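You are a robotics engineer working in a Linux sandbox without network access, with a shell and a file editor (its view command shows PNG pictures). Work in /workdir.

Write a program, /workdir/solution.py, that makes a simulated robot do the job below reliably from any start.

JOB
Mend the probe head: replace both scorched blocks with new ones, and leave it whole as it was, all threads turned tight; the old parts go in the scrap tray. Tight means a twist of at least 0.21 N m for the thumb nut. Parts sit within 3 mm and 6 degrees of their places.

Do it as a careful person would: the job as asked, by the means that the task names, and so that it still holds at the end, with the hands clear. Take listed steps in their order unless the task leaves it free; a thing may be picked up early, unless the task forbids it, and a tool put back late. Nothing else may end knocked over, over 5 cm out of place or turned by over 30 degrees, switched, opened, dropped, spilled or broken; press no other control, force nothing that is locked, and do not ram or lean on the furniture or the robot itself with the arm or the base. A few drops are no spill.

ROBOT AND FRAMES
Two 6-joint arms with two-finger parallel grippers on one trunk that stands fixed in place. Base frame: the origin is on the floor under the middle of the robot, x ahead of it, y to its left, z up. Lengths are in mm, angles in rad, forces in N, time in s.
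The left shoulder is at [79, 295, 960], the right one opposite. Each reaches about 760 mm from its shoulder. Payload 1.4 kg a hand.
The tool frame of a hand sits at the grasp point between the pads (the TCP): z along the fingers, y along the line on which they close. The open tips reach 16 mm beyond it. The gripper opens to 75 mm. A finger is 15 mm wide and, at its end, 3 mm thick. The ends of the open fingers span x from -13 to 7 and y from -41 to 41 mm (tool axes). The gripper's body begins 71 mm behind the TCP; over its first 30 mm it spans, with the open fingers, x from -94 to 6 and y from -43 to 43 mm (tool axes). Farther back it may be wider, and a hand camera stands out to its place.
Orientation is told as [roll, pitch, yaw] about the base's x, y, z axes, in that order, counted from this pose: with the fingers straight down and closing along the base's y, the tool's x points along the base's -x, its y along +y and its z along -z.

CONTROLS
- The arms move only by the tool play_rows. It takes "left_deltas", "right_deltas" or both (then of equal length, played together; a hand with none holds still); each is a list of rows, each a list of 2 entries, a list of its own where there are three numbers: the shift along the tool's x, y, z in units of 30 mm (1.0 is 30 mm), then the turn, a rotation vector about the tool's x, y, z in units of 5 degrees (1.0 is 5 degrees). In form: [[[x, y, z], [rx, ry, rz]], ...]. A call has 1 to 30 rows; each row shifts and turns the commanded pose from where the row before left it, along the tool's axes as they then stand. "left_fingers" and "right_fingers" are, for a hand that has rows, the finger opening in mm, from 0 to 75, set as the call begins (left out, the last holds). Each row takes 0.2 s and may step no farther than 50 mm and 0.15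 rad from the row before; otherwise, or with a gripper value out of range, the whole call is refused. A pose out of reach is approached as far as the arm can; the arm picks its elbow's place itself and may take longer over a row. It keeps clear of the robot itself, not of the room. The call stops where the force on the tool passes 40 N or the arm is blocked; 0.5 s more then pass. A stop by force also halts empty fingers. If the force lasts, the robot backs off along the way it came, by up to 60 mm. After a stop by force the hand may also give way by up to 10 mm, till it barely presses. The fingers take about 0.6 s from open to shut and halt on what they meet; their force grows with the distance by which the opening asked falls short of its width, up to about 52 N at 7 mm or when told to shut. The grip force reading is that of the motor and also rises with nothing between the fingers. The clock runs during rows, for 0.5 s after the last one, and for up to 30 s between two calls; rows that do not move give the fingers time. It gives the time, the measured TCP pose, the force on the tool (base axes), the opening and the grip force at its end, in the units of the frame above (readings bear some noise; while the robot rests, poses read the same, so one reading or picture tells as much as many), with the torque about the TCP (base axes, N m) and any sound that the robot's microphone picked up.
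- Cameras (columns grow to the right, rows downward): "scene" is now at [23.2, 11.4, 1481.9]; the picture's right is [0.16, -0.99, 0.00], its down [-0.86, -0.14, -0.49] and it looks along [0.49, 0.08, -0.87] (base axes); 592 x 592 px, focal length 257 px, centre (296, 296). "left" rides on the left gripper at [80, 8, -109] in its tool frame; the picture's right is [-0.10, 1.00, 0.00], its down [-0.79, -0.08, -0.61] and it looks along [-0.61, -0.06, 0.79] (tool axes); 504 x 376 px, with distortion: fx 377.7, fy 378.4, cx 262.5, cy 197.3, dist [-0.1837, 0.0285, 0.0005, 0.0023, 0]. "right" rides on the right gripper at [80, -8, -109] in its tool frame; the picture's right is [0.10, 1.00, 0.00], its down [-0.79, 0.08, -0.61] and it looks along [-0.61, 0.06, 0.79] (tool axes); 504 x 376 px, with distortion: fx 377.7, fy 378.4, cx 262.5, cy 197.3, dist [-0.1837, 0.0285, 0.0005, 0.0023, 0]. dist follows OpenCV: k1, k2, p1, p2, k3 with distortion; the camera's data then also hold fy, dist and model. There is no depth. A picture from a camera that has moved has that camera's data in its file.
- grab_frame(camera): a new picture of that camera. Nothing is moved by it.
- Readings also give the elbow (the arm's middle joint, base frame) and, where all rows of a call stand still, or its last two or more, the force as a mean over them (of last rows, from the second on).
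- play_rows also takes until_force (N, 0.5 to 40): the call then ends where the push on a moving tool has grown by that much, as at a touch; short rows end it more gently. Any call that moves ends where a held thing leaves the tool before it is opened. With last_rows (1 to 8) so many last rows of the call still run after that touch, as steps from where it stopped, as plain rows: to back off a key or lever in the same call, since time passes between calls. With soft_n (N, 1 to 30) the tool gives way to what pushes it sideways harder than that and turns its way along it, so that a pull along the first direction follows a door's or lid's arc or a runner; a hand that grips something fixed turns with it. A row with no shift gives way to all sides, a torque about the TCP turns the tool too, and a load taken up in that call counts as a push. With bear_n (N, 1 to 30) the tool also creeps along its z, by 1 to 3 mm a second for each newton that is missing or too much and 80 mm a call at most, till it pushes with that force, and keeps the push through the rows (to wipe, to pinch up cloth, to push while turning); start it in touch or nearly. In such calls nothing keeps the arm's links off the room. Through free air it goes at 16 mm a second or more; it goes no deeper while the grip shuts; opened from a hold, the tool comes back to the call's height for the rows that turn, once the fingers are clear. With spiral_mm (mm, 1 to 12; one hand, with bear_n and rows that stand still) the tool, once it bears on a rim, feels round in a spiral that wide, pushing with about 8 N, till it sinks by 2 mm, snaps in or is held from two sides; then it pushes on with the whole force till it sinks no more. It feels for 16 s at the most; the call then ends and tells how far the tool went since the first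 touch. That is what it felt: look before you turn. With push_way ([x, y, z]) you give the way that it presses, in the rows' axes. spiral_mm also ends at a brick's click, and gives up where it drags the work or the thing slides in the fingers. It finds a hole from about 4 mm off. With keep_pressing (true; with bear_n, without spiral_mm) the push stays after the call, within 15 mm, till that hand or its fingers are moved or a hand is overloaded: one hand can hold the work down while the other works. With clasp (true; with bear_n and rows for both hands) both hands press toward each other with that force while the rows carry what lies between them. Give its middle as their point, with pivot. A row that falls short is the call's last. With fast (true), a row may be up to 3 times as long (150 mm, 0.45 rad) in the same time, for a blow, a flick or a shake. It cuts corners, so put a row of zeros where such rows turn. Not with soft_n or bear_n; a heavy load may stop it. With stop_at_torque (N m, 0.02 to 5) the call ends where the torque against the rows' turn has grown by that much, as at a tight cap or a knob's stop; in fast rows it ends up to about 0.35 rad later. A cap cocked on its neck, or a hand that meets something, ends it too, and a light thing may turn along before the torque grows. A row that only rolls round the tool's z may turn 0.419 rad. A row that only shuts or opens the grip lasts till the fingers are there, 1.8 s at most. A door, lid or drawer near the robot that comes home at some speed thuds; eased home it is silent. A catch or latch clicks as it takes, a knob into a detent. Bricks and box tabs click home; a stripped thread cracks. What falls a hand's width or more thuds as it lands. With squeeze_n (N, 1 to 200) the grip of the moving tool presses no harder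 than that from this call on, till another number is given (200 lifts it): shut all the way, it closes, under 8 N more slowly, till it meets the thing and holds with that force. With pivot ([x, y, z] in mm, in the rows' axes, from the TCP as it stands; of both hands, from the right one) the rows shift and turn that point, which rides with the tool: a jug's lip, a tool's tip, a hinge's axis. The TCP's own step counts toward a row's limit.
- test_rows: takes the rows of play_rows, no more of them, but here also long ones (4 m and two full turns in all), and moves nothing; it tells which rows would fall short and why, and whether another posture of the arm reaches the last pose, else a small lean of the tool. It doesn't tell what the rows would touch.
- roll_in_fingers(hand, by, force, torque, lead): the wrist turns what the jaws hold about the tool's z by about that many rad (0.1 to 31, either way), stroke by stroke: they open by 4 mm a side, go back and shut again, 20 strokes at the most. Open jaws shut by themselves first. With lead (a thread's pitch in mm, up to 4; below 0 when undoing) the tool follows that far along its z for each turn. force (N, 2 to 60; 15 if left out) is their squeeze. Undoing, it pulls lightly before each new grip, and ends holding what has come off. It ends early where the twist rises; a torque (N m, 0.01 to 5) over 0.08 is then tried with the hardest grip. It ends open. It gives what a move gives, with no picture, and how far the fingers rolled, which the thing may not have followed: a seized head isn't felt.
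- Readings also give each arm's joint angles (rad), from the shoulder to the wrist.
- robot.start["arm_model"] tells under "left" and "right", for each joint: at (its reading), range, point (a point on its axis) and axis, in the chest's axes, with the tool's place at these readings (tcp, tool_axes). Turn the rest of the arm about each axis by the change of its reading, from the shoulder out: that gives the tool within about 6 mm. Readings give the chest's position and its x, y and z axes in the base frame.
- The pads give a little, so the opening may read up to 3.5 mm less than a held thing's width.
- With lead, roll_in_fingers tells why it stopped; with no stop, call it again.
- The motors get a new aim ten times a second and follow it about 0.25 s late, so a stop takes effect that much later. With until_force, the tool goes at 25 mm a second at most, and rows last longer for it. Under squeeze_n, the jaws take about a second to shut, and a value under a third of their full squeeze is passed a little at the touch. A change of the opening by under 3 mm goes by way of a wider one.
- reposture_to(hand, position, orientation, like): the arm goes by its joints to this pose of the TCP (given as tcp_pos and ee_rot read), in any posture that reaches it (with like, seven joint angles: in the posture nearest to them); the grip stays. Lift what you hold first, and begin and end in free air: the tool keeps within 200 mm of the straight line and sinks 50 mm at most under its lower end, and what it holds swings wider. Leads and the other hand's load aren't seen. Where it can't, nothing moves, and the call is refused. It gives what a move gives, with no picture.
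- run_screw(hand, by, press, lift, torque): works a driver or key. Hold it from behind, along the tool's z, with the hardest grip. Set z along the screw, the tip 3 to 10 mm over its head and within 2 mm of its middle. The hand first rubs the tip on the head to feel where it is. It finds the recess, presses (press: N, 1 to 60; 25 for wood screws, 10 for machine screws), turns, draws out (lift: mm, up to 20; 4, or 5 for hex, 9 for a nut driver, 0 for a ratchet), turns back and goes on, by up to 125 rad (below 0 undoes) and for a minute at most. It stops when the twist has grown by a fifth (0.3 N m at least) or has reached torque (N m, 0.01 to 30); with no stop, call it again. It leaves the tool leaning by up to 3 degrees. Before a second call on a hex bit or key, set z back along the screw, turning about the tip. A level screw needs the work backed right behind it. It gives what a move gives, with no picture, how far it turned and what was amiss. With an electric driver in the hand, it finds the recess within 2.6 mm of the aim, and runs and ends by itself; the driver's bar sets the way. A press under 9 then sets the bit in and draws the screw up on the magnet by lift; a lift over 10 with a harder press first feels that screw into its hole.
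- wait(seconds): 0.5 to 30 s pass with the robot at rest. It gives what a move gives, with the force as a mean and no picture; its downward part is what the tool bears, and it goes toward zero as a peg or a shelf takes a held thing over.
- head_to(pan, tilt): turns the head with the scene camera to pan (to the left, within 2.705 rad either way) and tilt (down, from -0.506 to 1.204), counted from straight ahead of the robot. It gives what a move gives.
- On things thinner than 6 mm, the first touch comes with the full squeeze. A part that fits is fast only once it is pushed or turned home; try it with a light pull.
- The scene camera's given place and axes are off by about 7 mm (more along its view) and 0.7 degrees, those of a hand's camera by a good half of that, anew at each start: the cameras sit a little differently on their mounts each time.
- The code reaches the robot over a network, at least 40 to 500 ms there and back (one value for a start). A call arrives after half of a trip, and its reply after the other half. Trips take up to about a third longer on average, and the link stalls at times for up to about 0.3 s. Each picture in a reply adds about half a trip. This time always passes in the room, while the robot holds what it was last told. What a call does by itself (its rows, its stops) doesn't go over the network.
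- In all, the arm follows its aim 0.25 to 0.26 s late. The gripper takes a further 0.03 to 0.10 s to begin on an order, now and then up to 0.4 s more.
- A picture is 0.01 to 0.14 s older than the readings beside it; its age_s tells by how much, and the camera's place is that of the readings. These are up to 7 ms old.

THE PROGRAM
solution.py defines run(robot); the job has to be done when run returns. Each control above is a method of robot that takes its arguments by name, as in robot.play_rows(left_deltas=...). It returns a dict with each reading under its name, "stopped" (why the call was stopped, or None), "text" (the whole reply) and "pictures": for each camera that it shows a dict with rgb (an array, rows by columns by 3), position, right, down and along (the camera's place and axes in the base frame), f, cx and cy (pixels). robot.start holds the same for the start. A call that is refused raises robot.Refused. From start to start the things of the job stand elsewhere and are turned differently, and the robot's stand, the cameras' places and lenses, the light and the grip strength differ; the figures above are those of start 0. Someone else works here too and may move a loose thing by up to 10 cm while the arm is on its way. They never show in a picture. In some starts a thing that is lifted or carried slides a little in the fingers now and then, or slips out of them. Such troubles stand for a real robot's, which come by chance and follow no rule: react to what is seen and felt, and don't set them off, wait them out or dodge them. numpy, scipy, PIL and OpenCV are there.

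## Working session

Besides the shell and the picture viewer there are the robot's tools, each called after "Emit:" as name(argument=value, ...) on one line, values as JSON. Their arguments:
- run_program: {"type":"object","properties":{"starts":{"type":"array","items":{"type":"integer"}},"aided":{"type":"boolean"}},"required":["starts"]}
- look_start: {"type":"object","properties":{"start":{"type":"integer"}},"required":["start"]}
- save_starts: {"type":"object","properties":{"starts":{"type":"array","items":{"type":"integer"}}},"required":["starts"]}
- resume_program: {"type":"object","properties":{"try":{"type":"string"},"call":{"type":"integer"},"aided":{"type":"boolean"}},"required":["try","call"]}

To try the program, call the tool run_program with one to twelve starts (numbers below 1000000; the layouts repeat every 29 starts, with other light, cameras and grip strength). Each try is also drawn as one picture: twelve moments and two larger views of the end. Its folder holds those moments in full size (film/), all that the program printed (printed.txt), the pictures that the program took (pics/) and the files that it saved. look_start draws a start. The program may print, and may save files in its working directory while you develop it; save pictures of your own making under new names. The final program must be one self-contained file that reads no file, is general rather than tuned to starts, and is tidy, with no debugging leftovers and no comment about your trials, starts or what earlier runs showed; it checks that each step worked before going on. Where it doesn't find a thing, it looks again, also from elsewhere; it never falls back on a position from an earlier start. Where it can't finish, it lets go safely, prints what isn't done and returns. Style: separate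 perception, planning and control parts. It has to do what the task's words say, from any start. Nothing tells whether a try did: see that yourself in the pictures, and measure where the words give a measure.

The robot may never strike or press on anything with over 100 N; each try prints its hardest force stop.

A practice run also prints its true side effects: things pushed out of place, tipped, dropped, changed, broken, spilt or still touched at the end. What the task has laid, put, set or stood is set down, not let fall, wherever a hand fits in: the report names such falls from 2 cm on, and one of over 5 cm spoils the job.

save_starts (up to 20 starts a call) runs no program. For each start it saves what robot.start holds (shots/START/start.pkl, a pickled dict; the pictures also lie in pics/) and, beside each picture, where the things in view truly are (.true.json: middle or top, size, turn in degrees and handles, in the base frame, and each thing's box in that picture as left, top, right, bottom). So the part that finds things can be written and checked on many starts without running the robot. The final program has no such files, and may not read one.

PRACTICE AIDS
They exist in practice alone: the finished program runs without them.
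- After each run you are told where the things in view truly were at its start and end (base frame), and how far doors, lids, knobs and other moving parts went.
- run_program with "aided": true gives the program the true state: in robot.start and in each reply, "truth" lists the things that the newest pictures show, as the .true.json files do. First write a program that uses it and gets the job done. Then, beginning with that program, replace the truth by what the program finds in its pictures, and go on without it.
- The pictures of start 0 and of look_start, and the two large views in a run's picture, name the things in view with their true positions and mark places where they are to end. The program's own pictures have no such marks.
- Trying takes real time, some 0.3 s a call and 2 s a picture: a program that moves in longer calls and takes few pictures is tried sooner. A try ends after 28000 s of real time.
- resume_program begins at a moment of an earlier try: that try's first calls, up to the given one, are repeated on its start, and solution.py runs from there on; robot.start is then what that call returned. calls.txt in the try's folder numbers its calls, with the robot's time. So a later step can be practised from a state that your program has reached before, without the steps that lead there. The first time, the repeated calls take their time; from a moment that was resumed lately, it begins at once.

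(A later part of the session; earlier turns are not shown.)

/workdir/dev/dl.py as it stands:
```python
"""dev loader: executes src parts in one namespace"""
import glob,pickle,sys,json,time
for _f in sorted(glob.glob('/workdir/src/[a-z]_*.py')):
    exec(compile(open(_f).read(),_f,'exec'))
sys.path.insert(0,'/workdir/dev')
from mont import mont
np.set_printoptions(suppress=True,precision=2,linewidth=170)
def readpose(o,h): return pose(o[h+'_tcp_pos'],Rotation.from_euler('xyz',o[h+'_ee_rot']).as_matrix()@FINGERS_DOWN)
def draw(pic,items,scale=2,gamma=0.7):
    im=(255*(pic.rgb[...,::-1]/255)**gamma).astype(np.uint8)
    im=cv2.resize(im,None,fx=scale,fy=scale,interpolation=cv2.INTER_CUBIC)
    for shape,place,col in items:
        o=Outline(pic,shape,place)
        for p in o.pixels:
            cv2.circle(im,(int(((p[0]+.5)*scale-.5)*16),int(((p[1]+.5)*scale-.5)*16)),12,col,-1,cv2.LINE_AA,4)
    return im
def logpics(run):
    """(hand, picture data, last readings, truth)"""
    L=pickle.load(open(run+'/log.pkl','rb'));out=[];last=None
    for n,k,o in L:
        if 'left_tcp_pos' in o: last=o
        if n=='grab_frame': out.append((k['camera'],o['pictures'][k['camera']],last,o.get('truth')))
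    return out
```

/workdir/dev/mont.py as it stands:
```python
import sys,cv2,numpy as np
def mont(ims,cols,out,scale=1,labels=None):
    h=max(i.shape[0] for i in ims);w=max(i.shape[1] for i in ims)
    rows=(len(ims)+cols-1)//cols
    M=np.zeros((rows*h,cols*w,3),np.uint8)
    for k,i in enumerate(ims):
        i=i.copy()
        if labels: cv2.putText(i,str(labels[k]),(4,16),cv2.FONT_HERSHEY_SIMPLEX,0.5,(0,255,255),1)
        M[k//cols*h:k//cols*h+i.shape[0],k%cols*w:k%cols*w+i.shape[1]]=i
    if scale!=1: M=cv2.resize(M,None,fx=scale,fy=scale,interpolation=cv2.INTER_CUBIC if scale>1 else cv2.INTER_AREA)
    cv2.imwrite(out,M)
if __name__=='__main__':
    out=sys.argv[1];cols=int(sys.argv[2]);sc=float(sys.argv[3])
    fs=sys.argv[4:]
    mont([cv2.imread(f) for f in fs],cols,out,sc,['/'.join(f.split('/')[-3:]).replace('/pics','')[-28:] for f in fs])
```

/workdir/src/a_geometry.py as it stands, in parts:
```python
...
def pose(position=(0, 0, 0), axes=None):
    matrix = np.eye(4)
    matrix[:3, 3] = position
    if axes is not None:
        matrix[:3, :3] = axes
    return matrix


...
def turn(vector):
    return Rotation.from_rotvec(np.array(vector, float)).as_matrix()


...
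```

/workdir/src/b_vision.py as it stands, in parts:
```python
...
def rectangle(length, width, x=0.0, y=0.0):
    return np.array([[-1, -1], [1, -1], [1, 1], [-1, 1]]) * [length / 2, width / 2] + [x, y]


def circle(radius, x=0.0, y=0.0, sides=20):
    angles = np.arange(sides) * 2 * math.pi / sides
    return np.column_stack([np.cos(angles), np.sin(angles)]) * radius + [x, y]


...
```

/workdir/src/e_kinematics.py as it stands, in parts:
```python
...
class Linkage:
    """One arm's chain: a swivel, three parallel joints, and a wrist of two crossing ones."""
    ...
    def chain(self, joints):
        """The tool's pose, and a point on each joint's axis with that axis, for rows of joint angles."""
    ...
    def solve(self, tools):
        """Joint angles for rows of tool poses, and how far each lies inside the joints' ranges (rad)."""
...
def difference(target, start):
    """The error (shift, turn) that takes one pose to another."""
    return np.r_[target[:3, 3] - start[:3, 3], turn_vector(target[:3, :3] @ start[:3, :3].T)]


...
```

```bash
cd /workdir; cut -c1-200 runs/013_start0/trace.txt | sed -n '56,100p'; 
```

```text
[56] t=113.7 r follow<go<travel<calibrate<ready_strokes<unscrew n=14 f=75.0 tcp [ 15.   -9.  186.1] lag [0.2 0.3 1.2] [ 0.3  0.9 -0.2] F [-4.7, -1.2, -0.2] Tz 0.01 w 75.1  
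[57] LOOK r calibrate<ready_strokes<unscrew fixed=True [ 11.2 -14.7  -4.5] [-1.28  2.46  1.59]
[59] t=122.1 r follow<go<travel<calibrate<ready_strokes<unscrew n=32 f=75.0 tcp [  1.7   0.7 128.2] lag [ 1.1 -1.   1. ] [-0.1 -0.7  0.2] F [2.7, 2.1, -0.4] Tz 0.01 w 75.1  
[60] LOOK r calibrate<ready_strokes<unscrew fixed=True [ 2.8 -5.3 -5.3] [-0.73  0.89 -0.27]
[61] t=125.2 r follow<go<travel<straddle<unscrew n=8 f=41.0 tcp [101.6  -3.4  89.8] lag [-1.2  0.4 -1.2] [ 0.2  0.4 -0.4] F [-4.8, -1.4, 0.6] Tz 0.0 w 41.1  
[62] LOOK r straddle<unscrew fixed=True [-0.9 -0.5  1. ] [-0.07  0.43 -0.11]
[63] t=128.4 r follow<go<travel<straddle<unscrew n=11 f=41.0 tcp [90.4 -9.1 87.1] lag [2.2 0.2 1.8] [ 0.2 -0.6 -0.2] F [-1.9, -1.9, -0.3] Tz 0.02 w 41.1  
[64] LOOK r straddle<unscrew fixed=True [1.9 0.7 0.5] [ 0.27  0.05 -0.17]
[65] t=131.4 r follow<go<travel<straddle<unscrew n=11 f=41.0 tcp [86.3  1.1 90.2] lag [-0.5 -0.6 -1.7] [-0.4  0.1 -0.3] F [-5.0, -2.5, -0.2] Tz 0.01 w 41.1  
[66] LOOK r straddle<unscrew fixed=True [-0.  -0.8  1. ] [ 0.34 -0.35  0.13]
[67] t=132.5 r move<straddle<unscrew n=1 f=None tcp [89.9  1.6 80.2] lag [-1.3 -0.7 -1.5] [-0.4  0.2 -0.1] F [-4.3, -3.9, 0.7] Tz 0.0 w 41.1  
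[68] t=133.6 r move<straddle<unscrew n=2 f=None tcp [89.2 -0.9 64.4] lag [0.9 0.5 0.5] [-0.1 -0.5 -0.1] F [1.3, 1.7, -1.0] Tz -0.03 w 41.1  
[69] t=136.6 r follow<swing<unscrew n=11 f=20.0 tcp [101.1  -0.7  67.3] lag [-3.4  1.1 -2.2] [0.5 1.1 0.4] F [-5.3, -1.8, 1.1] Tz 0.0 w 29.2  
[70] t=139.6 r follow<swing<unscrew n=11 f=41.0 tcp [89.9  2.7 68.5] lag [-2.  -1.5 -3.4] [-0.7  0.6 -0.1] F [-3.3, -2.2, 1.8] Tz 0.03 w 41.1  
[71] t=142.8 r follow<swing<unscrew n=11 f=20.0 tcp [99.7 -3.2 63.1] lag [-0.8  1.8  2.8] [0.9 0.2 0.2] F [-7.0, -2.7, 0.4] Tz -0.06 w 27.0  
[72] t=145.8 r follow<swing<unscrew n=11 f=41.0 tcp [89.9  8.1 72.1] lag [-5.7 -5.3 -6.8] [-1.1  1.5 -0.1] F [-3.1, -1.0, 7.2] Tz 0.05 w 41.1  
[73] t=148.8 r follow<swing<unscrew n=11 f=20.0 tcp [101.4  -2.6  64. ] lag [-2.4  2.7  2.3] [0.5 0.7 0.3] F [-4.3, -2.3, 1.7] Tz -0.04 w 28.5  
[74] t=152.7 r follow<swing<unscrew n=11 f=41.0 tcp [89.9  0.4 66.2] lag [-0.5  0.1  0.2] [-0.2  0.1 -0.3] F [-2.4, -2.1, 7.9] Tz 0.01 w 40.7  
[75] t=155.6 r follow<swing<unscrew n=11 f=20.0 tcp [101.9  -1.4  63.6] lag [-3.6  2.1  3.2] [0.5 0.7 0.2] F [-4.0, -1.7, 0.7] Tz -0.05 w 28.9  
[76] t=158.6 r follow<swing<unscrew n=11 f=41.0 tcp [90.4  3.9 69.7] lag [-3.2 -2.  -3. ] [-0.8  0.6  0.1] F [-0.9, -0.7, 9.4] Tz 0.07 w 41.1  
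[77] t=166.2 r follow<swing<unscrew n=11 f=20.0 tcp [101.8  -3.5  62.1] lag [-2.   3.5  5.2] [ 1.4  1.  -0.2] F [-5.1, -1.7, 0.7] Tz -0.07 w 27.4  
[78] t=169.2 r follow<swing<unscrew n=11 f=41.0 tcp [86.7 -0.9 65.4] lag [ 2.7 -1.3  2.1] [ 0.  -0.4 -0.1] F [-4.9, -3.0, 1.2] Tz 0.06 w 41.1  
[79] t=172.9 r follow<swing<unscrew n=11 f=20.0 tcp [101.8  -6.   62.5] lag [-0.3  5.3  5.5] [1.3 0.2 0.6] F [-4.8, -3.0, 0.1] Tz -0.05 w 27.0  
[80] t=176.3 r follow<swing<unscrew n=11 f=41.0 tcp [90.3  5.6 71.3] lag [-4.3 -3.3 -3.7] [-0.7  1.   0.2] F [-1.4, -1.2, 8.2] Tz 0.08 w 41.1  
[81] t=183.9 r follow<swing<unscrew n=11 f=20.0 tcp [100.5   0.2  64.6] lag [-3.7 -0.   3.7] [ 0.2  0.8 -0.4] F [-5.7, 0.0, 0.6] Tz -0.07 w 27.4  
[82] t=187.3 r follow<swing<unscrew n=11 f=41.0 tcp [87.   0.5 68.1] lag [ 1.6 -2.   0.3] [-0.3 -0.   0.1] F [-2.9, -1.5, 4.2] Tz 0.07 w 41.4  
[83] t=190.6 r follow<swing<unscrew n=11 f=20.0 tcp [101.4  -6.1  61.5] lag [-0.   5.1  7.7] [ 1.4  0.  -0.1] F [5.6, 3.0, -0.3] Tz -0.01 w 28.1  
[84] t=194.0 r follow<swing<unscrew n=11 f=41.0 tcp [88.6  0.7 67.9] lag [ 0.2 -1.   1.1] [-0.5 -0.2 -0.2] F [-3.0, -0.5, 5.5] Tz 0.06 w 41.4  
[85] t=197.3 r follow<swing<unscrew n=11 f=20.0 tcp [101.7  -6.3  60.9] lag [-0.   5.3  8.8] [ 1.8  0.2 -0. ] F [0.9, 0.0, -4.5] Tz 0.0 w 29.2  
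[86] t=201.1 r follow<swing<unscrew n=11 f=41.0 tcp [85.6 -6.3 63.9] lag [7.2 1.8 6.1] [ 0.6 -1.5 -0.2] F [-4.1, -2.5, -0.4] Tz 0.02 w 41.1  
[87] t=204.1 r follow<swing<unscrew n=11 f=20.0 tcp [105.3  -1.8  69.9] lag [-5.7  4.8  0. ] [1.4 1.2 0.4] F [-3.7, -1.1, 0.4] Tz -0.07 w 27.0  
[88] t=207.1 r follow<swing<unscrew n=11 f=41.0 tcp [92.6  0.8 70.7] lag [-2.6  1.8 -0.8] [0.  0.6 0. ] F [-3.6, -2.4, 0.3] Tz 0.02 w 41.1  
[89] t=210.2 r follow<swing<unscrew n=11 f=20.0 tcp [101.4  -3.4  68. ] lag [-1.8  3.1  2.5] [0.9 0.4 0.2] F [-5.0, -0.7, -4.5] Tz -0.06 w 27.0  
[90] t=213.4 r follow<swing<unscrew n=11 f=41.0 tcp [93.2  5.7 74.2] lag [-6.6 -1.2 -4. ] [-0.6  0.9  0.1] F [-1.2, 0.2, 1.4] Tz -0.01 w 41.4  
[91] t=221.1 r follow<swing<unscrew n=11 f=20.0 tcp [102.6  -7.5  62.4] lag [0.2 6.8 8.9] [ 2.5  0.6 -0.1] F [-5.6, -2.5, -2.2] Tz -0.02 w 27.0  
[92] t=224.1 r follow<swing<unscrew n=11 f=41.0 tcp [88.2  1.  71. ] lag [ 0.3 -1.5  0. ] [-0.4  0.2 -0.1] F [-2.1, -1.2, 0.1] Tz 0.04 w 41.4  
[93] t=227.1 r follow<swing<unscrew n=11 f=20.0 tcp [103.3  -4.1  68.2] lag [-2.6  5.   3.4] [ 1.5  1.1 -0.1] F [-4.7, -2.5, 1.1] Tz -0.03 w 27.0  
[94] t=228.1 r nudge<comes_up<unscrew n=2 f=None tcp [102.2  -6.6  66.6] lag [-0.2  5.9 10.7] [ 2.   0.3 -0.2] F [-7.1, -4.0, -5.1] Tz -0.02 w 27.0  
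[95] t=228.8 r nudge<comes_up<unscrew n=1 f=None tcp [102.1  -6.1  66.2] lag [-0.4  5.5  5.6] [ 1.9  0.3 -0.2] F [3.4, 1.4, 0.7] Tz 0.02 w 27.0  
[96] t=231.8 r follow<swing<unscrew n=11 f=41.0 tcp [86.7  4.3 74.1] lag [-0.9 -4.9 -2.8] [-0.7  0.7  0.2] F [-1.3, -1.2, 0.9] Tz 0.02 w 41.4  
[97] t=234.8 r follow<swing<unscrew n=11 f=20.0 tcp [103.9  -4.4  69. ] lag [-2.9  5.6  3.1] [1.5 0.9 0.2] F [-3.8, -1.1, 0.4] Tz -0.05 w 28.5  
[98] t=235.8 r nudge<comes_up<unscrew n=2 f=None tcp [103.8  -7.4  67.6] lag [-0.8  7.7 10.3] [1.9 0.2 0. ] F [-2.0, -0.8, -6.4] Tz -0.04 w 28.5  
[99] t=236.6 r nudge<comes_up<unscrew n=1 f=None tcp [104.2  -7.8  66.5] lag [-0.8  8.2  5.9] [1.9 0.2 0.1] F [7.0, 3.7, 0.5] Tz -0.01 w 28.5  
[100] t=240.1 r follow<swing<unscrew n=11 f=41.0 tcp [88.  -1.3 69.8] lag [ 2.  -0.   2.4] [-0.4 -0.3  0.1] F [-3.5, -2.0, 0.8] Tz 0.06 w 41.4  
[101] t=243.5 r follow<swing<unscrew n=11 f=20.0 tcp [103.3   0.1  75.8] lag [-5.6  2.1 -3.4] [ 0.6  1.2 -0.2] F [-1.2, -0.9, 3.3] Tz -0.06 w 28.5  
```

```bash
cd /workdir; cut -c1-230 runs/013_start0/trace.txt | sed -n '101,150p'; grep -h -B1 -A1 comes_up runs/013_start2/trace.txt runs/013_start23/trace.txt | cut -c1-160 | grep -v '^--' | tail -42
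```

```text
[102] t=244.5 r nudge<comes_up<unscrew n=2 f=None tcp [101.3  -6.8  74.5] lag [0.6 5.6 3.9] [ 1.4 -0.2 -0.3] F [5.7, 3.7, 0.2] Tz -0.03 w 28.5  
[103] t=245.3 r nudge<comes_up<unscrew n=1 f=None tcp [100.8  -6.   72.7] lag [0.4 4.6 0.1] [ 1.3 -0.1 -0.3] F [3.4, 2.4, 2.4] Tz 0.0 w 28.5  
[104] t=248.8 r follow<swing<unscrew n=11 f=41.0 tcp [89.9  1.6 74. ] lag [-1.4 -0.7 -1.4] [-0.4  0.3 -0. ] F [-1.6, 0.0, 1.3] Tz -0.01 w 41.4  
[105] t=252.1 r follow<swing<unscrew n=11 f=20.0 tcp [100.  -15.9  69.2] lag [ 7.8 11.1  4.6] [ 2.2 -1.7  0.2] F [5.1, 2.8, -1.6] Tz 0.0 w 27.4  
[106] t=253.1 r nudge<comes_up<unscrew n=2 f=None tcp [100.5 -13.6  77.5] lag [5.9 9.9 1.7] [ 2.  -1.4  0.3] F [-4.9, -2.7, -1.1] Tz -0.03 w 27.4  
[107] t=254.1 r nudge<comes_up<unscrew n=2 f=None tcp [101.  -12.5  85.8] lag [4.9 9.6 0.4] [ 2.  -1.2  0.2] F [-6.0, -2.3, -0.2] Tz -0.01 w 27.4  
[108] t=257.4 r follow<go<travel<put_down<set_aside<unscrew n=13 f=None tcp [  88.1 -138.2   40.3] lag [ 4.4  2.4 -2.4] [ 0.4 -1.2 -0.2] F [1.0, 0.4, -0.2] Tz 0.01 w 27.4 load [  88.2 -125.2   20.5] 
[109] LOOK r put_down<set_aside<unscrew fixed=True [ 1.9  3.7 -0.4] [ 0.19 -0.02  0.13]
[110] t=258.6 r move<put_down<set_aside<unscrew n=2 f=None tcp [  86.9 -137.4   25. ] lag [ 6.5  1.7 -0.5] [ 0.4 -1.3 -0.3] F [-1.6, -1.2, 0.0] Tz 0.02 w 27.4 load [  86.2 -126.2    5.7] 
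[111] t=259.8 r nudge<put_down<set_aside<unscrew n=3 f=None tcp [  87.2 -136.8   17. ] lag [ 5.8  1.4 -1.1] [ 0.4 -1.2 -0.3] F [-0.7, -0.6, 0.4] Tz 0.02 w 27.4 load [  86.6 -125.6   -2.3] 
[112] t=260.8 r set_fingers<let_go<put_down<set_aside<unscrew n=1 f=36.4 tcp [  85.7 -137.    17. ] lag [ 7.   0.5 -0.9] [ 0.2 -1.7  0.1] F [-0.9, 0.5, 1.7] Tz 0.01 w 36.3  
[113] t=262.0 r nudge<let_go<put_down<set_aside<unscrew n=3 f=None tcp [  86.4 -136.9   40.5] lag [6.5 1.2 1.7] [ 0.2 -1.5  0.1] F [0.2, -0.1, -1.8] Tz 0.03 w 36.3  
CHECKPOINT right nut call 113
[114] t=265.8 r follow<go<park<travel<pick<remove_plate n=14 f=None tcp [  67.9 -445.4  268.8] lag [0.3 0.6 1.2] [ 0.2 -0.1 -0.2] F [-0.8, 0.9, -1.7] Tz 0.04 w 36.3  
[115] t=269.2 l follow<go<travel<pick<remove_plate n=14 f=64.0 tcp [-2.4 -5.8 91.4] lag [ 2.2  6.  -3.1] [ 0.1  0.3 -0.3] F [-4.8, 2.8, 0.1] Tz -0.01 w 63.6  
[116] LOOK l pick<remove_plate fixed=True [-0.9 -1.1  0.6] [-0.11  0.32 -0.07]
[117] t=270.7 l move<take<pick<remove_plate n=2 f=64.0 tcp [-2.3 -4.2 62.6] lag [ 3.4  3.6 -1.9] [ 0.1 -0.1  0. ] F [3.2, -2.1, -1.4] Tz 0.01 w 63.6  
[118] t=271.5 l nudge<settle<take<pick<remove_plate n=1 f=None tcp [-3.3  1.3 62.2] lag [ 3.2  2.1 -3.2] [ 0.1 -0.2 -0.1] F [-3.0, 1.2, 0.8] Tz 0.05 w 63.6  
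[119] t=272.5 l nudge<take<pick<remove_plate n=2 f=None tcp [-2.8  2.2 53.1] lag [ 2.2  2.  -4.2] [ 0.2 -0.1 -0.1] F [-0.9, 0.1, 1.0] Tz 0.05 w 63.6  
[120] t=273.3 l nudge<settle<take<pick<remove_plate n=1 f=None tcp [-2.7  1.4 51.1] lag [ 1.9  1.4 -2.6] [ 0.2 -0.  -0.1] F [-3.2, 1.8, 0.5] Tz -0.01 w 63.6  
[121] t=274.1 l nudge<settle<take<pick<remove_plate n=1 f=None tcp [-1.6  0.6 52.4] lag [ 1.4  2.  -2.5] [0.4 0.1 0. ] F [1.3, -0.6, 0.0] Tz 0.0 w 63.6  
[122] t=275.6 l set_fingers<take<pick<remove_plate n=1 f=0 tcp [-1.5  0.  52.7] lag [ 1.8  2.5 -2.8] [ 0.2 -0.2 -0.1] F [-3.2, 1.6, 0.1] Tz 0.03 w 51.4  
[123] t=277.0 l nudge<lift<take<pick<remove_plate n=4 f=None tcp [-1.1 -0.9 73.2] lag [2.1 3.2 0.7] [ 0.1 -0.3 -0. ] F [0.1, 0.0, -2.9] Tz 0.01 w 51.4 load [ 0.8 -0.9 53.6] 
[124] t=280.3 l follow<go<travel<put_down<set_aside<remove_plate n=13 f=None tcp [-32.7 119.3  39.7] lag [ 1.  -0.  -2.2] [-0.1  0.2 -0.2] F [-3.4, 2.0, -0.7] Tz 0.02 w 51.4 load [-30.7 119.3  20.2] 
[125] LOOK l put_down<set_aside<remove_plate fixed=True [0.1 0.1 0.1] [-0.1  -0.04  0.05]
[126] t=281.8 l move<put_down<set_aside<remove_plate n=2 f=None tcp [-32.7 120.1  28.2] lag [ 0.4 -0.4 -4.4] [-0.3  0.1 -0. ] F [1.8, -0.9, -1.0] Tz 0.04 w 51.4 load [-30.6 120.1   9.4] 
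[127] t=283.0 l nudge<put_down<set_aside<remove_plate n=3 f=None tcp [-32.8 119.8  18.2] lag [ 0.7 -0.2 -6.2] [-0.4 -0.  -0. ] F [-5.2, 3.0, 4.7] Tz 0.04 w 51.4 load [-30.7 119.8  -0.7] 
[128] t=284.0 l set_fingers<let_go<put_down<set_aside<remove_plate n=1 f=60.4 tcp [-33.2 119.7  17.4] lag [ 1.  -0.4 -5.4] [-0.3 -0.2 -0.1] F [1.3, -0.5, 6.6] Tz 0.07 w 60.3  
[129] t=285.1 l nudge<let_go<put_down<set_aside<remove_plate n=3 f=None tcp [-32.  119.8  38.4] lag [ 0.1  0.2 -0.5] [-0.3  0.2  0. ] F [4.4, -1.9, -2.1] Tz 0.03 w 60.3  
CHECKPOINT plate call 129
[130] t=288.1 l follow<go<travel<inspect n=11 f=75.0 tcp [ -1.1   1.6 123.4] lag [1.2 0.9 0.7] [ 0.3 -0.  -0.1] F [3.4, -2.5, -0.8] Tz 0.02 w 75.1  
[131] LOOK l inspect fixed=True [-1.  -1.6 -2. ] [ 0.08  0.03 -0.04]
[132] t=291.3 l follow<go<travel<inspect n=11 f=75.0 tcp [-41.2   0.4  78.1] lag [-0.3 -0.3 -1.5] [-0.1 -0.   0.6] F [-3.2, 2.1, 0.6] Tz -0.02 w 75.1  
[133] LOOK l inspect fixed=True [ 1.1 -0.3 -0.1] [ 0.09 -0.01  0.03]
[134] t=294.7 l follow<go<park<travel<inspect n=13 f=None tcp [-405.1   31.1  269.6] lag [0.5 1.8 0.4] [-0.1  0.   0.2] F [0.4, 0.0, 0.4] Tz 0.04 w 75.1  
[135] t=300.0 r follow<go<travel<inspect n=23 f=75.0 tcp [31.1 -1.2 76.4] lag [-1.1 -0.7 -0.6] [-0.1 -0.   0.5] F [-2.8, -2.2, 0.7] Tz 0.0 w 75.1  
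[136] LOOK r inspect fixed=True [0.1 0.5 0.3] [ 0.29 -0.04  0.24]
[137] t=305.4 r follow<go<park<travel<inspect n=23 f=None tcp [  70.2 -444.2  272.9] lag [-2.3  1.3 -3. ] [ 0.7  0.1 -0.2] F [2.2, -0.3, 1.4] Tz 0.02 w 75.1  
[138] t=308.9 l follow<go<travel<inspect n=14 f=75.0 tcp [ 2.1  3.9 98.3] lag [-2.   2.5 -3.3] [-0.1  0.5  0.2] F [-4.3, 1.4, 1.6] Tz -0.01 w 75.1  
[139] LOOK l inspect fixed=True [ 0.3 -0.6  0.4] [-0.23 -0.08 -0.34]
[43] t=103.7 l nudge<comes_up<unscrew n=1 f=None tcp [-90.   -2.1  71.4] lag [0.4 0.7 1. ] [ 0.1 -0.5  0.4] F [-1.0, 1.6, 0.5] Tz -0.02 w 26.9  
[44] t=106.6 l follow<swing<unscrew n=10 f=41.0 tcp [-95.8   2.6  72.6] lag [-1.   1.5 -0.3] [-0.1  0.3  0. ] F [-4.5, 2.1, 0.5] Tz 0.05 w 41.1  
[45] t=109.5 l follow<swing<unscrew n=10 f=20.0 tcp [-90.   -2.3  73.1] lag [ 0.6  0.7 -0.1] [ 0.1 -0.2  0.5] F [-2.1, 2.4, 1.5] Tz -0.01 w 26.9  
[46] t=110.7 l nudge<comes_up<unscrew n=2 f=None tcp [-89.3  -1.8  77.2] lag [0.2 1.4 1.3] [ 0.1 -0.2  0.6] F [-1.6, 1.5, -1.2] Tz -0.04 w 26.9  
[47] t=111.8 l nudge<comes_up<unscrew n=2 f=None tcp [-89.1  -2.4  81.6] lag [0.8 1.6 3.9] [ 0.  -0.3  0.3] F [-1.6, 1.4, -3.1] Tz -0.03 w 26.9  
[48] t=117.4 l follow<go<travel<put_down<set_aside<unscrew n=24 f=None tcp [-123.6 -122.2   45.4] lag [-0.1  0.4 -3.5] [-0.  -0.2 -0.3] F [0.0, 0.5, 0.6] Tz -0.
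[88] t=208.4 r follow<swing<unscrew n=9 f=20.0 tcp [94.9  0.  70. ] lag [-0.1 -0.1  0.9] [ 0.3 -0.1  0.7] F [-1.4, -0.3, 0.2] Tz -0.06 w 28.6  
[89] t=209.6 r nudge<comes_up<unscrew n=2 f=None tcp [94.9 -0.5 71. ] lag [ 0.4 -0.1  5.4] [ 0.3 -0.2  0.5] F [-3.2, -1.4, -4.0] Tz -0.08 w 28.6  
[90] t=210.5 r nudge<comes_up<unscrew n=1 f=None tcp [95.  -0.1 69.9] lag [0. 0. 1.] [ 0.2 -0.   0.5] F [1.2, 1.2, 0.5] Tz 0.01 w 28.6  
[91] t=213.3 r follow<swing<unscrew n=9 f=41.0 tcp [92.8 -0.3 69.7] lag [ 0.4 -0.2  1.2] [ 0.1 -0.2 -0.1] F [3.0, 0.2, -0.4] Tz 0.02 w 41.5  
[92] t=216.0 r follow<swing<unscrew n=9 f=20.0 tcp [94.5  0.4 71.1] lag [-0.5 -0.5  0.5] [ 0.4 -0.2  1. ] F [2.4, 2.1, 1.0] Tz -0.04 w 28.2  
[93] t=217.1 r nudge<comes_up<unscrew n=2 f=None tcp [94.6 -0.1 72.1] lag [ 0.1 -0.4  5. ] [ 0.3 -0.3  0.8] F [-1.8, -0.1, -1.3] Tz -0.05 w 28.2  
[94] t=218.0 r nudge<comes_up<unscrew n=1 f=None tcp [94.8 -0.1 71.4] lag [ 0.  -0.2  0.2] [ 0.3 -0.2  0.8] F [2.2, 2.0, 1.0] Tz -0.06 w 28.2  
[95] t=220.7 r follow<swing<unscrew n=9 f=41.0 tcp [93.2  0.1 69. ] lag [-0.2  0.2  2.5] [-0.  -0.2 -0.2] F [4.4, 0.9, -1.2] Tz 0.0 w 41.1  
[96] t=224.2 r follow<swing<unscrew n=9 f=20.0 tcp [95.   0.1 71.2] lag [-0.2  0.   0.9] [-0.1 -0.5  0.2] F [2.0, 0.9, -1.6] Tz -0.03 w 28.2  
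[97] t=225.3 r nudge<comes_up<unscrew n=2 f=None tcp [94.2  0.2 75.5] lag [-0.2 -0.8  2.1] [-0.1 -0.4  0.1] F [0.3, -0.3, -1.9] Tz -0.04 w 28.2  
[98] t=226.4 r nudge<comes_up<unscrew n=2 f=None tcp [94.1  0.6 82.5] lag [-0.5 -0.9  2.1] [-0.1 -0.3  0.1] F [2.0, 1.2, -1.8] Tz -0.01 w 28.2  
[99] t=231.4 r follow<go<travel<put_down<set_aside<unscrew n=21 f=None tcp [  89.3 -119.8   43.1] lag [-1.  -0.1 -3.1] [-0.   0.2 -0.1] F [0.1, 0.2, 0.2] Tz 0.0
[49] t=102.4 r follow<swing<unscrew n=9 f=20.0 tcp [-94.8   0.8  71.2] lag [-0.8 -1.8 -0.3] [-0.4 -0.2  0.8] F [-1.5, -0.3, 0.1] Tz -0.06 w 28.8  
[50] t=103.4 r nudge<comes_up<unscrew n=2 f=None tcp [-94.7   0.3  72.1] lag [-0.3 -1.7  4.3] [-0.4 -0.2  0.6] F [0.7, 1.2, -14.1] Tz -0.06 w 28.8  
[51] t=104.2 r nudge<comes_up<unscrew n=1 f=None tcp [-94.1   0.5  71.2] lag [-0.5 -1.2 -0.3] [-0.4 -0.1  0.5] F [0.6, 2.4, 2.2] Tz -0.03 w 28.8  
[52] t=106.9 r follow<swing<unscrew n=9 f=41.0 tcp [-93.2   0.9  69.2] lag [-0.7  1.7  1.6] [-0.1 -0.3 -0.3] F [1.3, -0.4, 0.1] Tz 0.0 w 40.6  
[53] t=109.5 r follow<swing<unscrew n=9 f=20.0 tcp [-94.4   0.6  70.3] lag [-0.6 -1.5  1.3] [-0.8 -0.2  0.9] F [-1.2, 1.0, -5.2] Tz -0.04 w 28.8  
[54] t=110.5 r nudge<comes_up<unscrew n=2 f=None tcp [-94.9   0.1  71.2] lag [-0.1 -2.   5.9] [-0.8 -0.2  0.9] F [0.6, 0.0, -18.8] Tz -0.01 w 28.8  
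[55] t=111.4 r nudge<comes_up<unscrew n=1 f=None tcp [-95.7   0.1  70.3] lag [-0.1 -2.7  1.3] [-0.8 -0.2  0.6] F [-1.0, -1.9, -3.7] Tz -0.03 w 28.8  
[56] t=114.1 r follow<swing<unscrew n=9 f=41.0 tcp [-93.6   0.7  71.8] lag [-0.6  1.3 -0.4] [ 0.  -0.2  0.3] F [-1.3, 0.4, 0.1] Tz 0.01 w 40.6  
[57] t=116.7 r follow<swing<unscrew n=9 f=20.0 tcp [-93.7   0.7  72.7] lag [-0.7 -0.8 -0.6] [-0.4 -0.2  0.3] F [1.3, 1.3, -1.6] Tz 0.03 w 28.8  
[58] t=117.7 r nudge<comes_up<unscrew n=2 f=None tcp [-93.   -0.   77.1] lag [-0.  -0.1  0.5] [-0.4 -0.1  0.3] F [1.1, 0.4, -1.4] Tz -0.03 w 28.8  
[59] t=118.8 r nudge<comes_up<unscrew n=2 f=None tcp [-93.6   0.2  83.6] lag [-0.3 -0.6  1. ] [-0.2 -0.2  0.1] F [-0.3, -0.6, -2.1] Tz -0.03 w 28.8  
[60] t=121.7 r follow<go<travel<put_down<set_aside<unscrew n=11 f=None tcp [-208.3  108.9   44.6] lag [-0.9  1.5 -3. ] [-0.2  0.   0.1] F [0.1, 0.7, -0.2] Tz 0.
[95] t=195.9 r follow<swing<unscrew n=9 f=20.0 tcp [95.1 -0.1 69.9] lag [-0.7  0.4  0.9] [-0.2 -0.1  1. ] F [1.4, 2.7, -0.7] Tz -0.03 w 28.8  
[96] t=197.0 r nudge<comes_up<unscrew n=2 f=None tcp [94.7 -0.2 70.7] lag [-0.6 -0.   5.6] [-0.4 -0.   0.8] F [0.6, 0.3, -14.5] Tz -0.03 w 28.8  
[97] t=197.8 r nudge<comes_up<unscrew n=1 f=None tcp [95.  -0.3 69.8] lag [-0.5  0.3  1.1] [-0.4  0.1  0.7] F [3.2, 0.4, 1.5] Tz -0.02 w 28.8  
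[98] t=200.5 r follow<swing<unscrew n=9 f=41.0 tcp [94.1  0.6 68.9] lag [0.1 0.7 1.9] [-0.1  0.1 -0.1] F [-0.4, 0.5, 0.0] Tz 0.02 w 40.6  
[99] t=203.1 r follow<swing<unscrew n=9 f=20.0 tcp [95.3  0.1 69.9] lag [-0.9  0.6  1.6] [-0.3  0.2  0.9] F [1.7, -0.7, -3.2] Tz -0.04 w 28.8  
[100] t=204.2 r nudge<comes_up<unscrew n=2 f=None tcp [94.6 -0.2 70.7] lag [-0.5 -0.1  6.3] [-0.4  0.2  0.5] F [0.6, -1.3, -18.4] Tz -0.07 w 28.8  
[101] t=205.0 r nudge<comes_up<unscrew n=1 f=None tcp [94.1  0.3 69.7] lag [-1.  -0.6  1.8] [-0.4  0.3  0.3] F [1.4, -0.4, -1.5] Tz -0.03 w 28.8  
[102] t=207.6 r follow<swing<unscrew n=9 f=41.0 tcp [93.9  0.8 69.8] lag [-0.1  0.5  1.6] [-0.2 -0.  -0. ] F [1.2, -1.3, -0.8] Tz 0.0 w 40.6  
[103] t=210.2 r follow<swing<unscrew n=9 f=20.0 tcp [95.  -0.2 70.7] lag [-0.6  0.3  1.4] [-0.3 -0.1  0.4] F [0.4, 2.0, -0.8] Tz -0.01 w 28.5  
[104] t=211.2 r nudge<comes_up<unscrew n=2 f=None tcp [94.6 -0.1 74.1] lag [-0.7 -0.1  3.5] [-0.4 -0.1  0.4] F [0.2, -0.2, -2.1] Tz 0.0 w 28.5  
[105] t=212.3 r nudge<comes_up<unscrew n=2 f=None tcp [94.6  0.  81.7] lag [-0.8 -0.1  2.9] [-0.4 -0.1  0.4] F [0.0, -1.5, -1.6] Tz -0.01 w 28.5  
[106] t=216.0 r follow<go<travel<put_down<set_aside<unscrew n=15 f=None tcp [106.7 107.9  41.6] lag [-0.6  2.  -2. ] [-0.2  0.2 -0.2] F [-1.6, 0.7, 0.8] Tz 0.03
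```

```bash
cd /workdir/dev; cat > /tmp/a.py <<'E'
from dl import *
L=pickle.load(open('/workdir/runs/013_start0/log.pkl','rb'))
for i in (68,69,70,71,72,73,74,76,77,78,81,85,86,91):
    n,k,o=L[i]
    print(i,o['clock'],o['right_joint angles'],o['right_elbow'],o['right_tcp_pos'],o['right_torque'])
print(L[77][2]['text'][:1500])
print(L[0][2]['arm_model']['right'])
L=pickle.load(open('/workdir/runs/013_start8/log.pkl','rb'))
for i in (77,78):
    n,k,o=L[i]
    print(i,o['clock'],o['left_joint angles'],o['left_elbow'],o['left_tcp_pos'],o['left_torque'])
E
PYTHONPATH=. python /tmp/a.py
```

```text
Traceback (most recent call last):
  File "/tmp/a.py", line 1, in <module>
    from dl import *
  File "/workdir/dev/dl.py", line 4, in <module>
    exec(compile(open(_f).read(),_f,'exec'))
    ~~~~^^^^^^^^^^^^^^^^^^^^^^^^^^^^^^^^^^^^
  File "/workdir/src/a_geometry.py", line 3, in <module>
    import cv2
ModuleNotFoundError: No module named 'cv2'
```

```bash
cd /workdir/dev; echo $PYTHONPATH; cp /tmp/a.py ./a_tmp.py; python a_tmp.py
```

```text
68 133.6 [0.579, 1.248, 0.0, 0.597, 1.175, 1.915, 1.403] [285.9, -152.0, 1044.0] [524.4, -14.5, 790.5] [-0.01, 0.02, -0.03]
69 136.6 [0.508, 1.182, 0.0, 0.719, 1.063, 1.258, -1.253] [290.8, -171.0, 1060.0] [531.0, -24.6, 793.8] [0.08, -0.32, 0.0]
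70 139.6 [0.579, 1.227, 0.0, 0.625, 1.147, 1.916, 1.405] [285.0, -152.8, 1049.0] [527.3, -12.5, 794.9] [0.04, -0.02, 0.03]
71 142.8 [0.508, 1.197, 0.0, 0.703, 1.08, 1.257, -1.255] [292.2, -171.0, 1056.2] [528.4, -25.3, 789.4] [0.15, -0.53, -0.06]
72 145.8 [0.583, 1.243, 0.0, 0.578, 1.162, 1.918, 1.407] [285.1, -151.1, 1045.1] [531.0, -8.7, 798.8] [0.04, -0.04, 0.05]
73 148.8 [0.504, 1.185, 0.0, 0.726, 1.059, 1.253, -1.257] [292.1, -171.9, 1059.2] [530.0, -26.2, 790.4] [0.05, -0.24, -0.04]
74 152.7 [0.579, 1.236, 0.0, 0.618, 1.157, 1.916, 1.4] [285.0, -152.9, 1047.0] [525.8, -14.1, 792.4] [0.04, -0.06, 0.01]
76 158.6 [0.578, 1.241, 0.0, 0.592, 1.166, 1.913, 1.408] [286.0, -152.9, 1044.9] [528.5, -12.0, 796.1] [0.15, -0.06, 0.07]
77 166.2 [0.51, 1.187, 0.0, 0.728, 1.059, 1.269, -1.264] [290.9, -171.1, 1059.0] [529.6, -27.0, 788.5] [0.01, -0.5, -0.07]
78 169.2 [0.585, 1.246, 0.0, 0.599, 1.178, 1.915, 1.41] [285.1, -150.9, 1044.1] [522.6, -12.7, 791.5] [0.05, 0.01, 0.06]
81 183.9 [0.506, 1.197, 0.0, 0.698, 1.073, 1.248, -1.265] [292.1, -170.9, 1056.0] [531.3, -23.5, 791.1] [0.07, -0.62, -0.07]
85 197.3 [0.508, 1.194, 0.0, 0.719, 1.077, 1.269, -1.262] [292.0, -171.1, 1057.2] [527.6, -28.9, 787.0] [0.04, -0.26, 0.0]
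86 201.1 [0.583, 1.244, 0.0, 0.609, 1.19, 1.915, 1.407] [285.0, -150.9, 1045.1] [518.1, -15.8, 789.6] [0.03, -0.01, 0.02]
91 221.1 [0.51, 1.187, 0.0, 0.728, 1.075, 1.281, -1.264] [290.8, -171.1, 1059.0] [527.4, -30.4, 788.5] [0.03, -0.42, -0.02]
clock: 166.2
left_tcp_pos: [194.3, 350.4, 989.0]
left_ee_rot: [-0.002, -0.009, 0.283]
left_ft_force: [1.4, 0.0, 0.9]
left_torque: [0.03, 0.03, -0.01]
left_gripper_width: 37.7
left_grasp_force: 0.1
left_joint angles: [-0.342, -0.332, 0.0, 2.063, 1.401, 1.569, -0.059]
left_elbow: [-2.0, 278.0, 1210.1]
right_tcp_pos: [529.6, -27.0, 788.5]
right_ee_rot: [-0.073, -0.335, 1.81]
right_ft_force: [-5.1, -1.7, 0.7]
right_torque: [0.01, -0.5, -0.07]
right_gripper_width: 27.4
right_grasp_force: 51.2
right_joint angles: [0.51, 1.187, 0.0, 0.728, 1.059, 1.269, -1.264]
right_elbow: [290.9, -171.1, 1059.0]
right joints allow a turn about the tool's z of: [0.349, -0.698]
chest position: [0.1, -0.1, 960.1]
chest axes: [[1.0, 0.0, 0.0], [0.0, 1.0, 0.0], [0.0, 0.0, 1.0]]
head pan, tilt: [0.002, 1.0]
{'at': [0.54681, 0.28362, 0.0, 1.50709, 1.34408, 1.56416, 0.54437], 'range': [[-2.58309, 3.01942], [-1.53589, 2.05949], [0.0, 0.0], [0.03491, 3.05433], [-1.53589, 1.53589], [0.03491, 3.10669], [-2.05949, 2.05949]], 'point': [[60.0, -300.0, -40.9], [77.1, -289.6, 0.0], [77.1, -289.6, 0.0], [140.2, -251.2, 253.5], [355.6, -120.0, 258.6], [389.8, -99.3, 184.8], [356.1, -119.5, 149.3]], 'axis': [[0.0, 0.0, 1.0], [-0.5199, 0.8542, 0.0], [0.0, 0.0, 0.0], [-0.5199, 0.8542, 0.0], [-0.5199, 0.8542, 0.0], [-0.8542, -0.5199, -0.0068], [0.0024, 0.0092, -1.0]], 'slides': [False, False, False, False, False, False, False], 'tcp': [312.4, -118.4, 18.2], 'tool_axes': [[-1.0, -0.0024, -0.0024], [-0.0025, 1.0, 0.0092], [0.0024, 0.0092, -1.0]]}
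77 201.1 [0.632, 1.066, 0.0, 1.014, 0.548, 2.004, 0.747] [262.9, 151.0, 1087.0] [555.2, -10.0, 797.2] [-0.24, -0.18, -0.07]
78 204.4 [0.463, 1.121, 0.0, 0.911, 0.644, 1.115, -0.782] [291.1, 184.9, 1074.9] [561.2, -0.3, 794.1] [-0.01, 0.0, 0.02]
```

```bash
cd /workdir/dev; cat > lagj.py <<'E'
from dl import *
def lags(run):
    L=pickle.load(open(run+'/log.pkl','rb'));st=L[0][2]
    chest=pose(st["chest position"],Rotation.from_matrix(np.transpose(st["chest axes"])).as_matrix())
    K={h:Linkage(st['arm_model'][h],chest) for h in('left','right')}
    C={h:readpose(st,h) for h in K};out=[]
    for i,(n,k,o) in enumerate(L):
        if n!='play_rows': continue
        h='left' if 'left_deltas' in k else 'right';way=[C[h]]
        for a,b in k[h+'_deltas']: way.append(way[-1]@pose(np.array(a)*30,turn(np.array(b)*5*DEG)))
        C[h]=way[-1];R=readpose(o,h)
        if o['stopped'] or 'out of reach' in o['text']: C[h]=R;print('stop',i)
        q=K[h].solve(np.array(way))[0];qr=K[h].solve(R)[0]
        out.append(dict(i=i,h=h,q=q,qr=qr,lag=difference(C[h],R),w=o[h+'_gripper_width'],f=k.get(h+'_fingers'),F=o[h+'_ft_force'],t=o['clock']))
    return out
if __name__=='__main__':
    a,b=int(sys.argv[2]),int(sys.argv[3])
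    for r in lags(sys.argv[1]):
        if a<=r['i']<=b: print(r['i'],r['h'][0],r['f'],r['lag'][:3].round(1),(r['lag'][3:]/DEG).round(1),'dq',((r['q'][-1]-r['qr'])*1000).round(),'last',((r['q'][-1]-r['q'][-2])*1000).round())
E
python lagj.py ../runs/013_start0 56 114
```

```text
56 r 75.0 [0.2 0.7 1.2] [ 0.3  0.9 -0.2] dq [ -2.  16. -30.  26. -11.   3.] last [  47.   81. -112.   25.  -29.  121.]
58 r 75.0 [ 0.5 -0.3  0.8] [-0.1 -0.3  0.2] dq [ 0. -3.  5. -3.  5. -3.] last [  13.    4.    6.  -10.   20. -109.]
59 r 75.0 [ 0.6 -0.6  1.1] [-0.1 -0.2  0.2] dq [-1. -3.  1.  0.  4. -4.] last [  13.    4.    5.  -10.   20. -109.]
61 r 41.0 [-1.8  0.8 -1.3] [ 0.2  0.6 -0.4] dq [ 1.  3. -1.  3. -7.  9.] last [-45.  24. -27.  -6. -68.  60.]
63 r 41.0 [1.5 0.6 1.7] [ 0.2 -0.3 -0.2] dq [-1. -2. -2. -4.  1.  3.] last [  4. -20.  41. -44.  30. 118.]
65 r 41.0 [-0.5 -0.2 -1.5] [-0.4  0.2 -0.3] dq [  2.  13. -19.  15.   5.   6.] last [  4.  24. -47.  49.  31. 125.]
67 r None [-1.3 -0.3 -1.4] [-0.4  0.2 -0.1] dq [  2.  10. -15.  14.   5.   3.] last [ -4.  36. -30.   1.   2.  -2.]
68 r None [0.9 1.  0.7] [-0.1 -0.4 -0.1] dq [ 2.  0. -2. -2.  6.  4.] last [  0.   2.  24. -26.  -0.   0.]
69 r 20.0 [-3.4  1.5 -2. ] [0.5 1.2 0.4] dq [ -0.  12. -16.  19. -18.  -4.] last [  -4.   80. -162.  169.  -38. -278.]
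70 r 41.0 [-2.  -1.1 -3.2] [-0.7  0.7 -0.1] dq [  1.  21. -30.  27.   4.   4.] last [   3.  103. -207.  195.   29.  278.]
71 r 20.0 [-1.3  2.2  1.1] [0.7 0.5 0.2] dq [  0.   3. -10.   9. -15.  -2.] last [  -4.   82. -165.  170.  -38. -277.]
72 r 41.0 [-6.2 -4.9 -8.5] [-1.3  1.7 -0.1] dq [-0. 19. -7. 27.  3.  1.] last [   3.  107. -214.  198.   29.  278.]
73 r 20.0 [-7.3 -0.8 -4.4] [-0.5  2.   0.3] dq [  2.  20. -24.  41. -10.  -2.] last [  -4.   80. -162.  168.  -38. -277.]
74 r 41.0 [-5.4 -3.3 -6.7] [-1.2  1.4 -0.3] dq [  1.  21. -18.  31.   4.   6.] last [   3.  103. -205.  194.   29.  278.]
75 r 20.0 [-8.4 -1.3 -3.5] [-0.4  2.1  0.2] dq [  2.   7.  -3.  31. -11.  -0.] last [  -4.   81. -162.  168.  -38. -277.]
76 r 41.0 [-8.1 -5.4 -9.9] [-1.7  1.9  0.1] dq [ 2. 16.  5. 24.  7. -1.] last [   3.  103. -206.  194.   29.  278.]
77 r 20.0 [-8.6 -0.5 -2.9] [ 0.1  2.5 -0.2] dq [ -0.  12. -15.  38. -22.   7.] last [  -4.   80. -160.  167.  -38. -277.]
78 r 41.0 [-3.9 -5.2 -6.2] [-1.3  1.1 -0.1] dq [-1. 12. -0. 17.  9. -1.] last [   3.  102. -204.  193.   29.  279.]
79 r 20.0 [-5.7  1.4 -2. ] [0.  1.7 0.6] dq [  2.  21. -36.  43. -16.  -6.] last [  -4.   82. -165.  169.  -38. -277.]
80 r 41.0 [ -9.8  -7.2 -11.4] [-2.   2.5  0.2] dq [ 0. 17.  7. 30.  5. -3.] last [   3.  106. -212.  197.   29.  279.]
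81 r 20.0 [-12.   -5.8  -5.9] [-1.4  2.9 -0.4] dq [ 0.  3. 13. 37. -3.  8.] last [  -4.   80. -161.  167.  -38. -277.]
82 r 41.0 [-6.8 -7.7 -9.4] [-1.9  2.   0.1] dq [ -2.  22. -10.  34.   8.  -6.] last [   3.  102. -204.  193.   29.  278.]
83 r 20.0 [-8.2 -1.2 -1.9] [-0.2  2.1 -0.1] dq [  1.   4.  -2.  30. -15.   5.] last [  -4.   80. -161.  167.  -37. -277.]
84 r 41.0 [-8.1 -7.2 -8.7] [-2.1  1.9 -0.2] dq [ 1. 16.  1. 33. 13.  4.] last [   3.  102. -203.  192.   29.  278.]
85 r 20.0 [-8.2 -0.8 -0.8] [ 0.1  2.3 -0.1] dq [ -1.   6. -12.  38. -21.   4.] last [  -4.   81. -162.  167.  -37. -277.]
86 r 41.0 [-1.1 -4.4 -3.7] [-1.1  0.6 -0.1] dq [ -2.  17. -19.  22.  10.  -1.] last [   3.  103. -206.  194.   29.  279.]
87 r 20.0 [-8.2 -0.9 -5.1] [-0.1  2.2  0.4] dq [  0.  12.  -5.  30. -18.  -5.] last [  -4.   84. -169.  171.  -37. -276.]
88 r 41.0 [-5.1 -4.  -6.1] [-1.5  1.6  0. ] dq [  1.  30. -39.  46.   6.  -0.] last [   3.  108. -217.  199.   30.  279.]
89 r 20.0 [-5.4 -2.3 -2.5] [-0.6  1.6  0.2] dq [ -0.  14. -21.  37.  -4.  -3.] last [  -4.   84. -169.  171.  -37. -276.]
90 r 41.0 [-10.2  -6.7  -9.3] [-2.1  2.1  0.1] dq [ 3.  2. 29. 20. 10.  0.] last [   3.  109. -217.  199.   29.  279.]
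91 r 20.0 [-8.5  1.3  1.5] [ 0.8  2.3 -0.1] dq [ -0.  -3.  -1.  29. -31.   7.] last [  -4.   79. -157.  165.  -38. -277.]
92 r 41.0 [-8.4 -7.  -7.6] [-2.1  1.9 -0.1] dq [ 1. 12.  3. 34. 12.  2.] last [   3.  100. -199.  190.   29.  279.]
93 r 20.0 [-11.3  -0.5  -4. ] [-0.1  2.8 -0.2] dq [  3.   6.   0.  35. -21.   9.] last [  -4.   79. -158.  165.  -38. -277.]
94 r None [-8.8  0.6  3.3] [ 0.4  2.  -0.2] dq [  2. -10.   5.  30. -22.   9.] last [ 0. -1. -9. 10.  0.  0.]
95 r None [-9.1  0.  -1.8] [ 0.2  2.  -0.2] dq [  2.  -8.  22.  12. -20.   9.] last [ -0.   2.  18. -20.  -0.  -0.]
96 r 41.0 [ -9.6 -10.4 -10.4] [-2.4  2.4  0.2] dq [-3.  5. 27. 23. 11. -8.] last [   3.  100. -200.  191.   29.  279.]
97 r 20.0 [-11.7  -3.3  -5.4] [-0.5  2.9  0.2] dq [ -0.   5.   9.  35. -17.  -1.] last [  -4.   80. -159.  166.  -37. -277.]
98 r None [-9.4 -1.   1.8] [-0.1  2.2 -0. ] dq [  1.  -6.   3.  36. -17.   4.] last [ 0. -1. -9. 10.  0.  0.]
99 r None [-9.6 -0.7 -2.6] [-0.1  2.2  0. ] dq [  2.  -1.  10.  25. -16.   4.] last [ -0.   2.  18. -20.  -0.  -0.]
100 r 41.0 [-6.7 -9.  -6.4] [-2.4  1.7  0.1] dq [-1. 11.  0. 34. 18. -5.] last [   3.  100. -198.  189.   29.  279.]
101 r 20.0 [-13.8  -6.8 -11. ] [-1.4  3.2 -0.3] dq [-0. -1. 41. 19. -5.  5.] last [  -4.   81. -162.  167.  -37. -277.]
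102 r None [-7.4 -3.1 -3.7] [-0.6  1.8 -0.3] dq [-0.  1. 11. 19. -6.  6.] last [  0.  -1. -10.  10.   0.   0.]
103 r None [-7.8 -4.3 -7.5] [-0.7  1.9 -0.3] dq [-2.  0. 27.  6. -6.  5.] last [ -0.   1.  19. -20.  -0.  -0.]
104 r 41.0 [-9.5 -9.6 -9.3] [-2.4  2.3 -0. ] dq [-1.  5. 23. 26. 13. -3.] last [   3.  102. -203.  192.   29.  279.]
105 r 20.0 [-0.4  2.2 -3. ] [0.2 0.3 0.2] dq [  2.  14. -16.   4.  -6.  -1.] last [  -4.   81. -162.  167.  -37. -277.]
106 r None [-2.1  1.2 -5.9] [0.  0.6 0.3] dq [ 2. 14. -4.  1. -6. -2.] last [  0.  -1. -10.  10.   0.   0.]
107 r None [-2.8  1.2 -7.2] [-0.   0.8  0.2] dq [ 2. 13.  2. -3. -6. -1.] last [  0.   0. -14.  14.   0.   0.]
108 r None [-1.   1.7 -7.5] [-0.   0.  -0.2] dq [  5.  19.   5. -24.   3.   9.] last [  0.  25.   7. -32.   0.   0.]
110 r None [ 0.9  0.9 -5.5] [ 0.  -0.1 -0.3] dq [  1.  17.  -1. -18.   3.   6.] last [-2. 21. -7. -3.  2.  0.]
111 r None [ 0.1  0.5 -6.1] [-0.1 -0.  -0.3] dq [  2.  17.   1. -18.   3.   6.] last [ 0.  7.  1. -9.  0.  0.]
112 r 36.4 [ 1.3 -0.4 -5.9] [-0.2 -0.5  0.1] dq [  1.  15.   4. -25.   7.  -3.] last [0. 0. 0. 0. 0. 0.]
113 r None [ 1.3  0.5 -3.3] [-0.3 -0.3  0.1] dq [  3.  11.  -2. -11.   7.  -1.] last [ -0. -21.  -6.  27.  -0.  -0.]
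114 r None [ 0.4  1.6 -1.6] [-0.3 -0.  -0.2] dq [13. -2.  7. -7.  5. 17.] last [-62. -95. -13. 132.  10.  33.]
```

```bash
cd /workdir/dev; cat > lagk.py <<'E'
from lagj import *
import matplotlib
E
cat > lagk.py <<'E'
from lagj import *
def data(run):
    L=pickle.load(open(run+'/log.pkl','rb'));st=L[0][2]
    chest=pose(st["chest position"],Rotation.from_matrix(np.transpose(st["chest axes"])).as_matrix())
    K={h:Linkage(st['arm_model'][h],chest) for h in('left','right')}
    out=[]
    for r in lags(run):
        o=L[r['i']][2];h=r['h'];T,P,W=K[h].chain(r['qr'])
        F=np.array(o[h+'_ft_force']);M=np.array(o[h+'_torque'])
        r['tau']=np.cross(W,T[:3,3]-P)@F/1000+W@M;r['dq']=r['q'][-1]-r['qr'];out.append(r)
    return out
if __name__=='__main__':
    im=np.full((4*260,6*260,3),255,np.uint8)
    for row,s in enumerate((0,8,2,23)):
        D=data(f'../runs/013_start{s}')
        for j in range(6):
            sc=[40,40,40,120,120,300][j]
            cv2.line(im,(j*260+130,row*260),(j*260+130,row*260+259),(200,200,200));cv2.line(im,(j*260,row*260+130),(j*260+259,row*260+130),(200,200,200))
            cv2.rectangle(im,(j*260,row*260),(j*260+259,row*260+259),(0,0,0))
            for r in D:
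                cv2.circle(im,(int(j*260+130+np.clip(r['dq'][j]*3000,-128,128)),int(row*260+130+np.clip(r['tau'][j]*sc,-128,128))),2,(255,0,0) if r['h']=='left' else (0,0,255),-1)
    cv2.imwrite('../v/lagk.png',im)
E
python lagk.py
```

```text
(no output)
```

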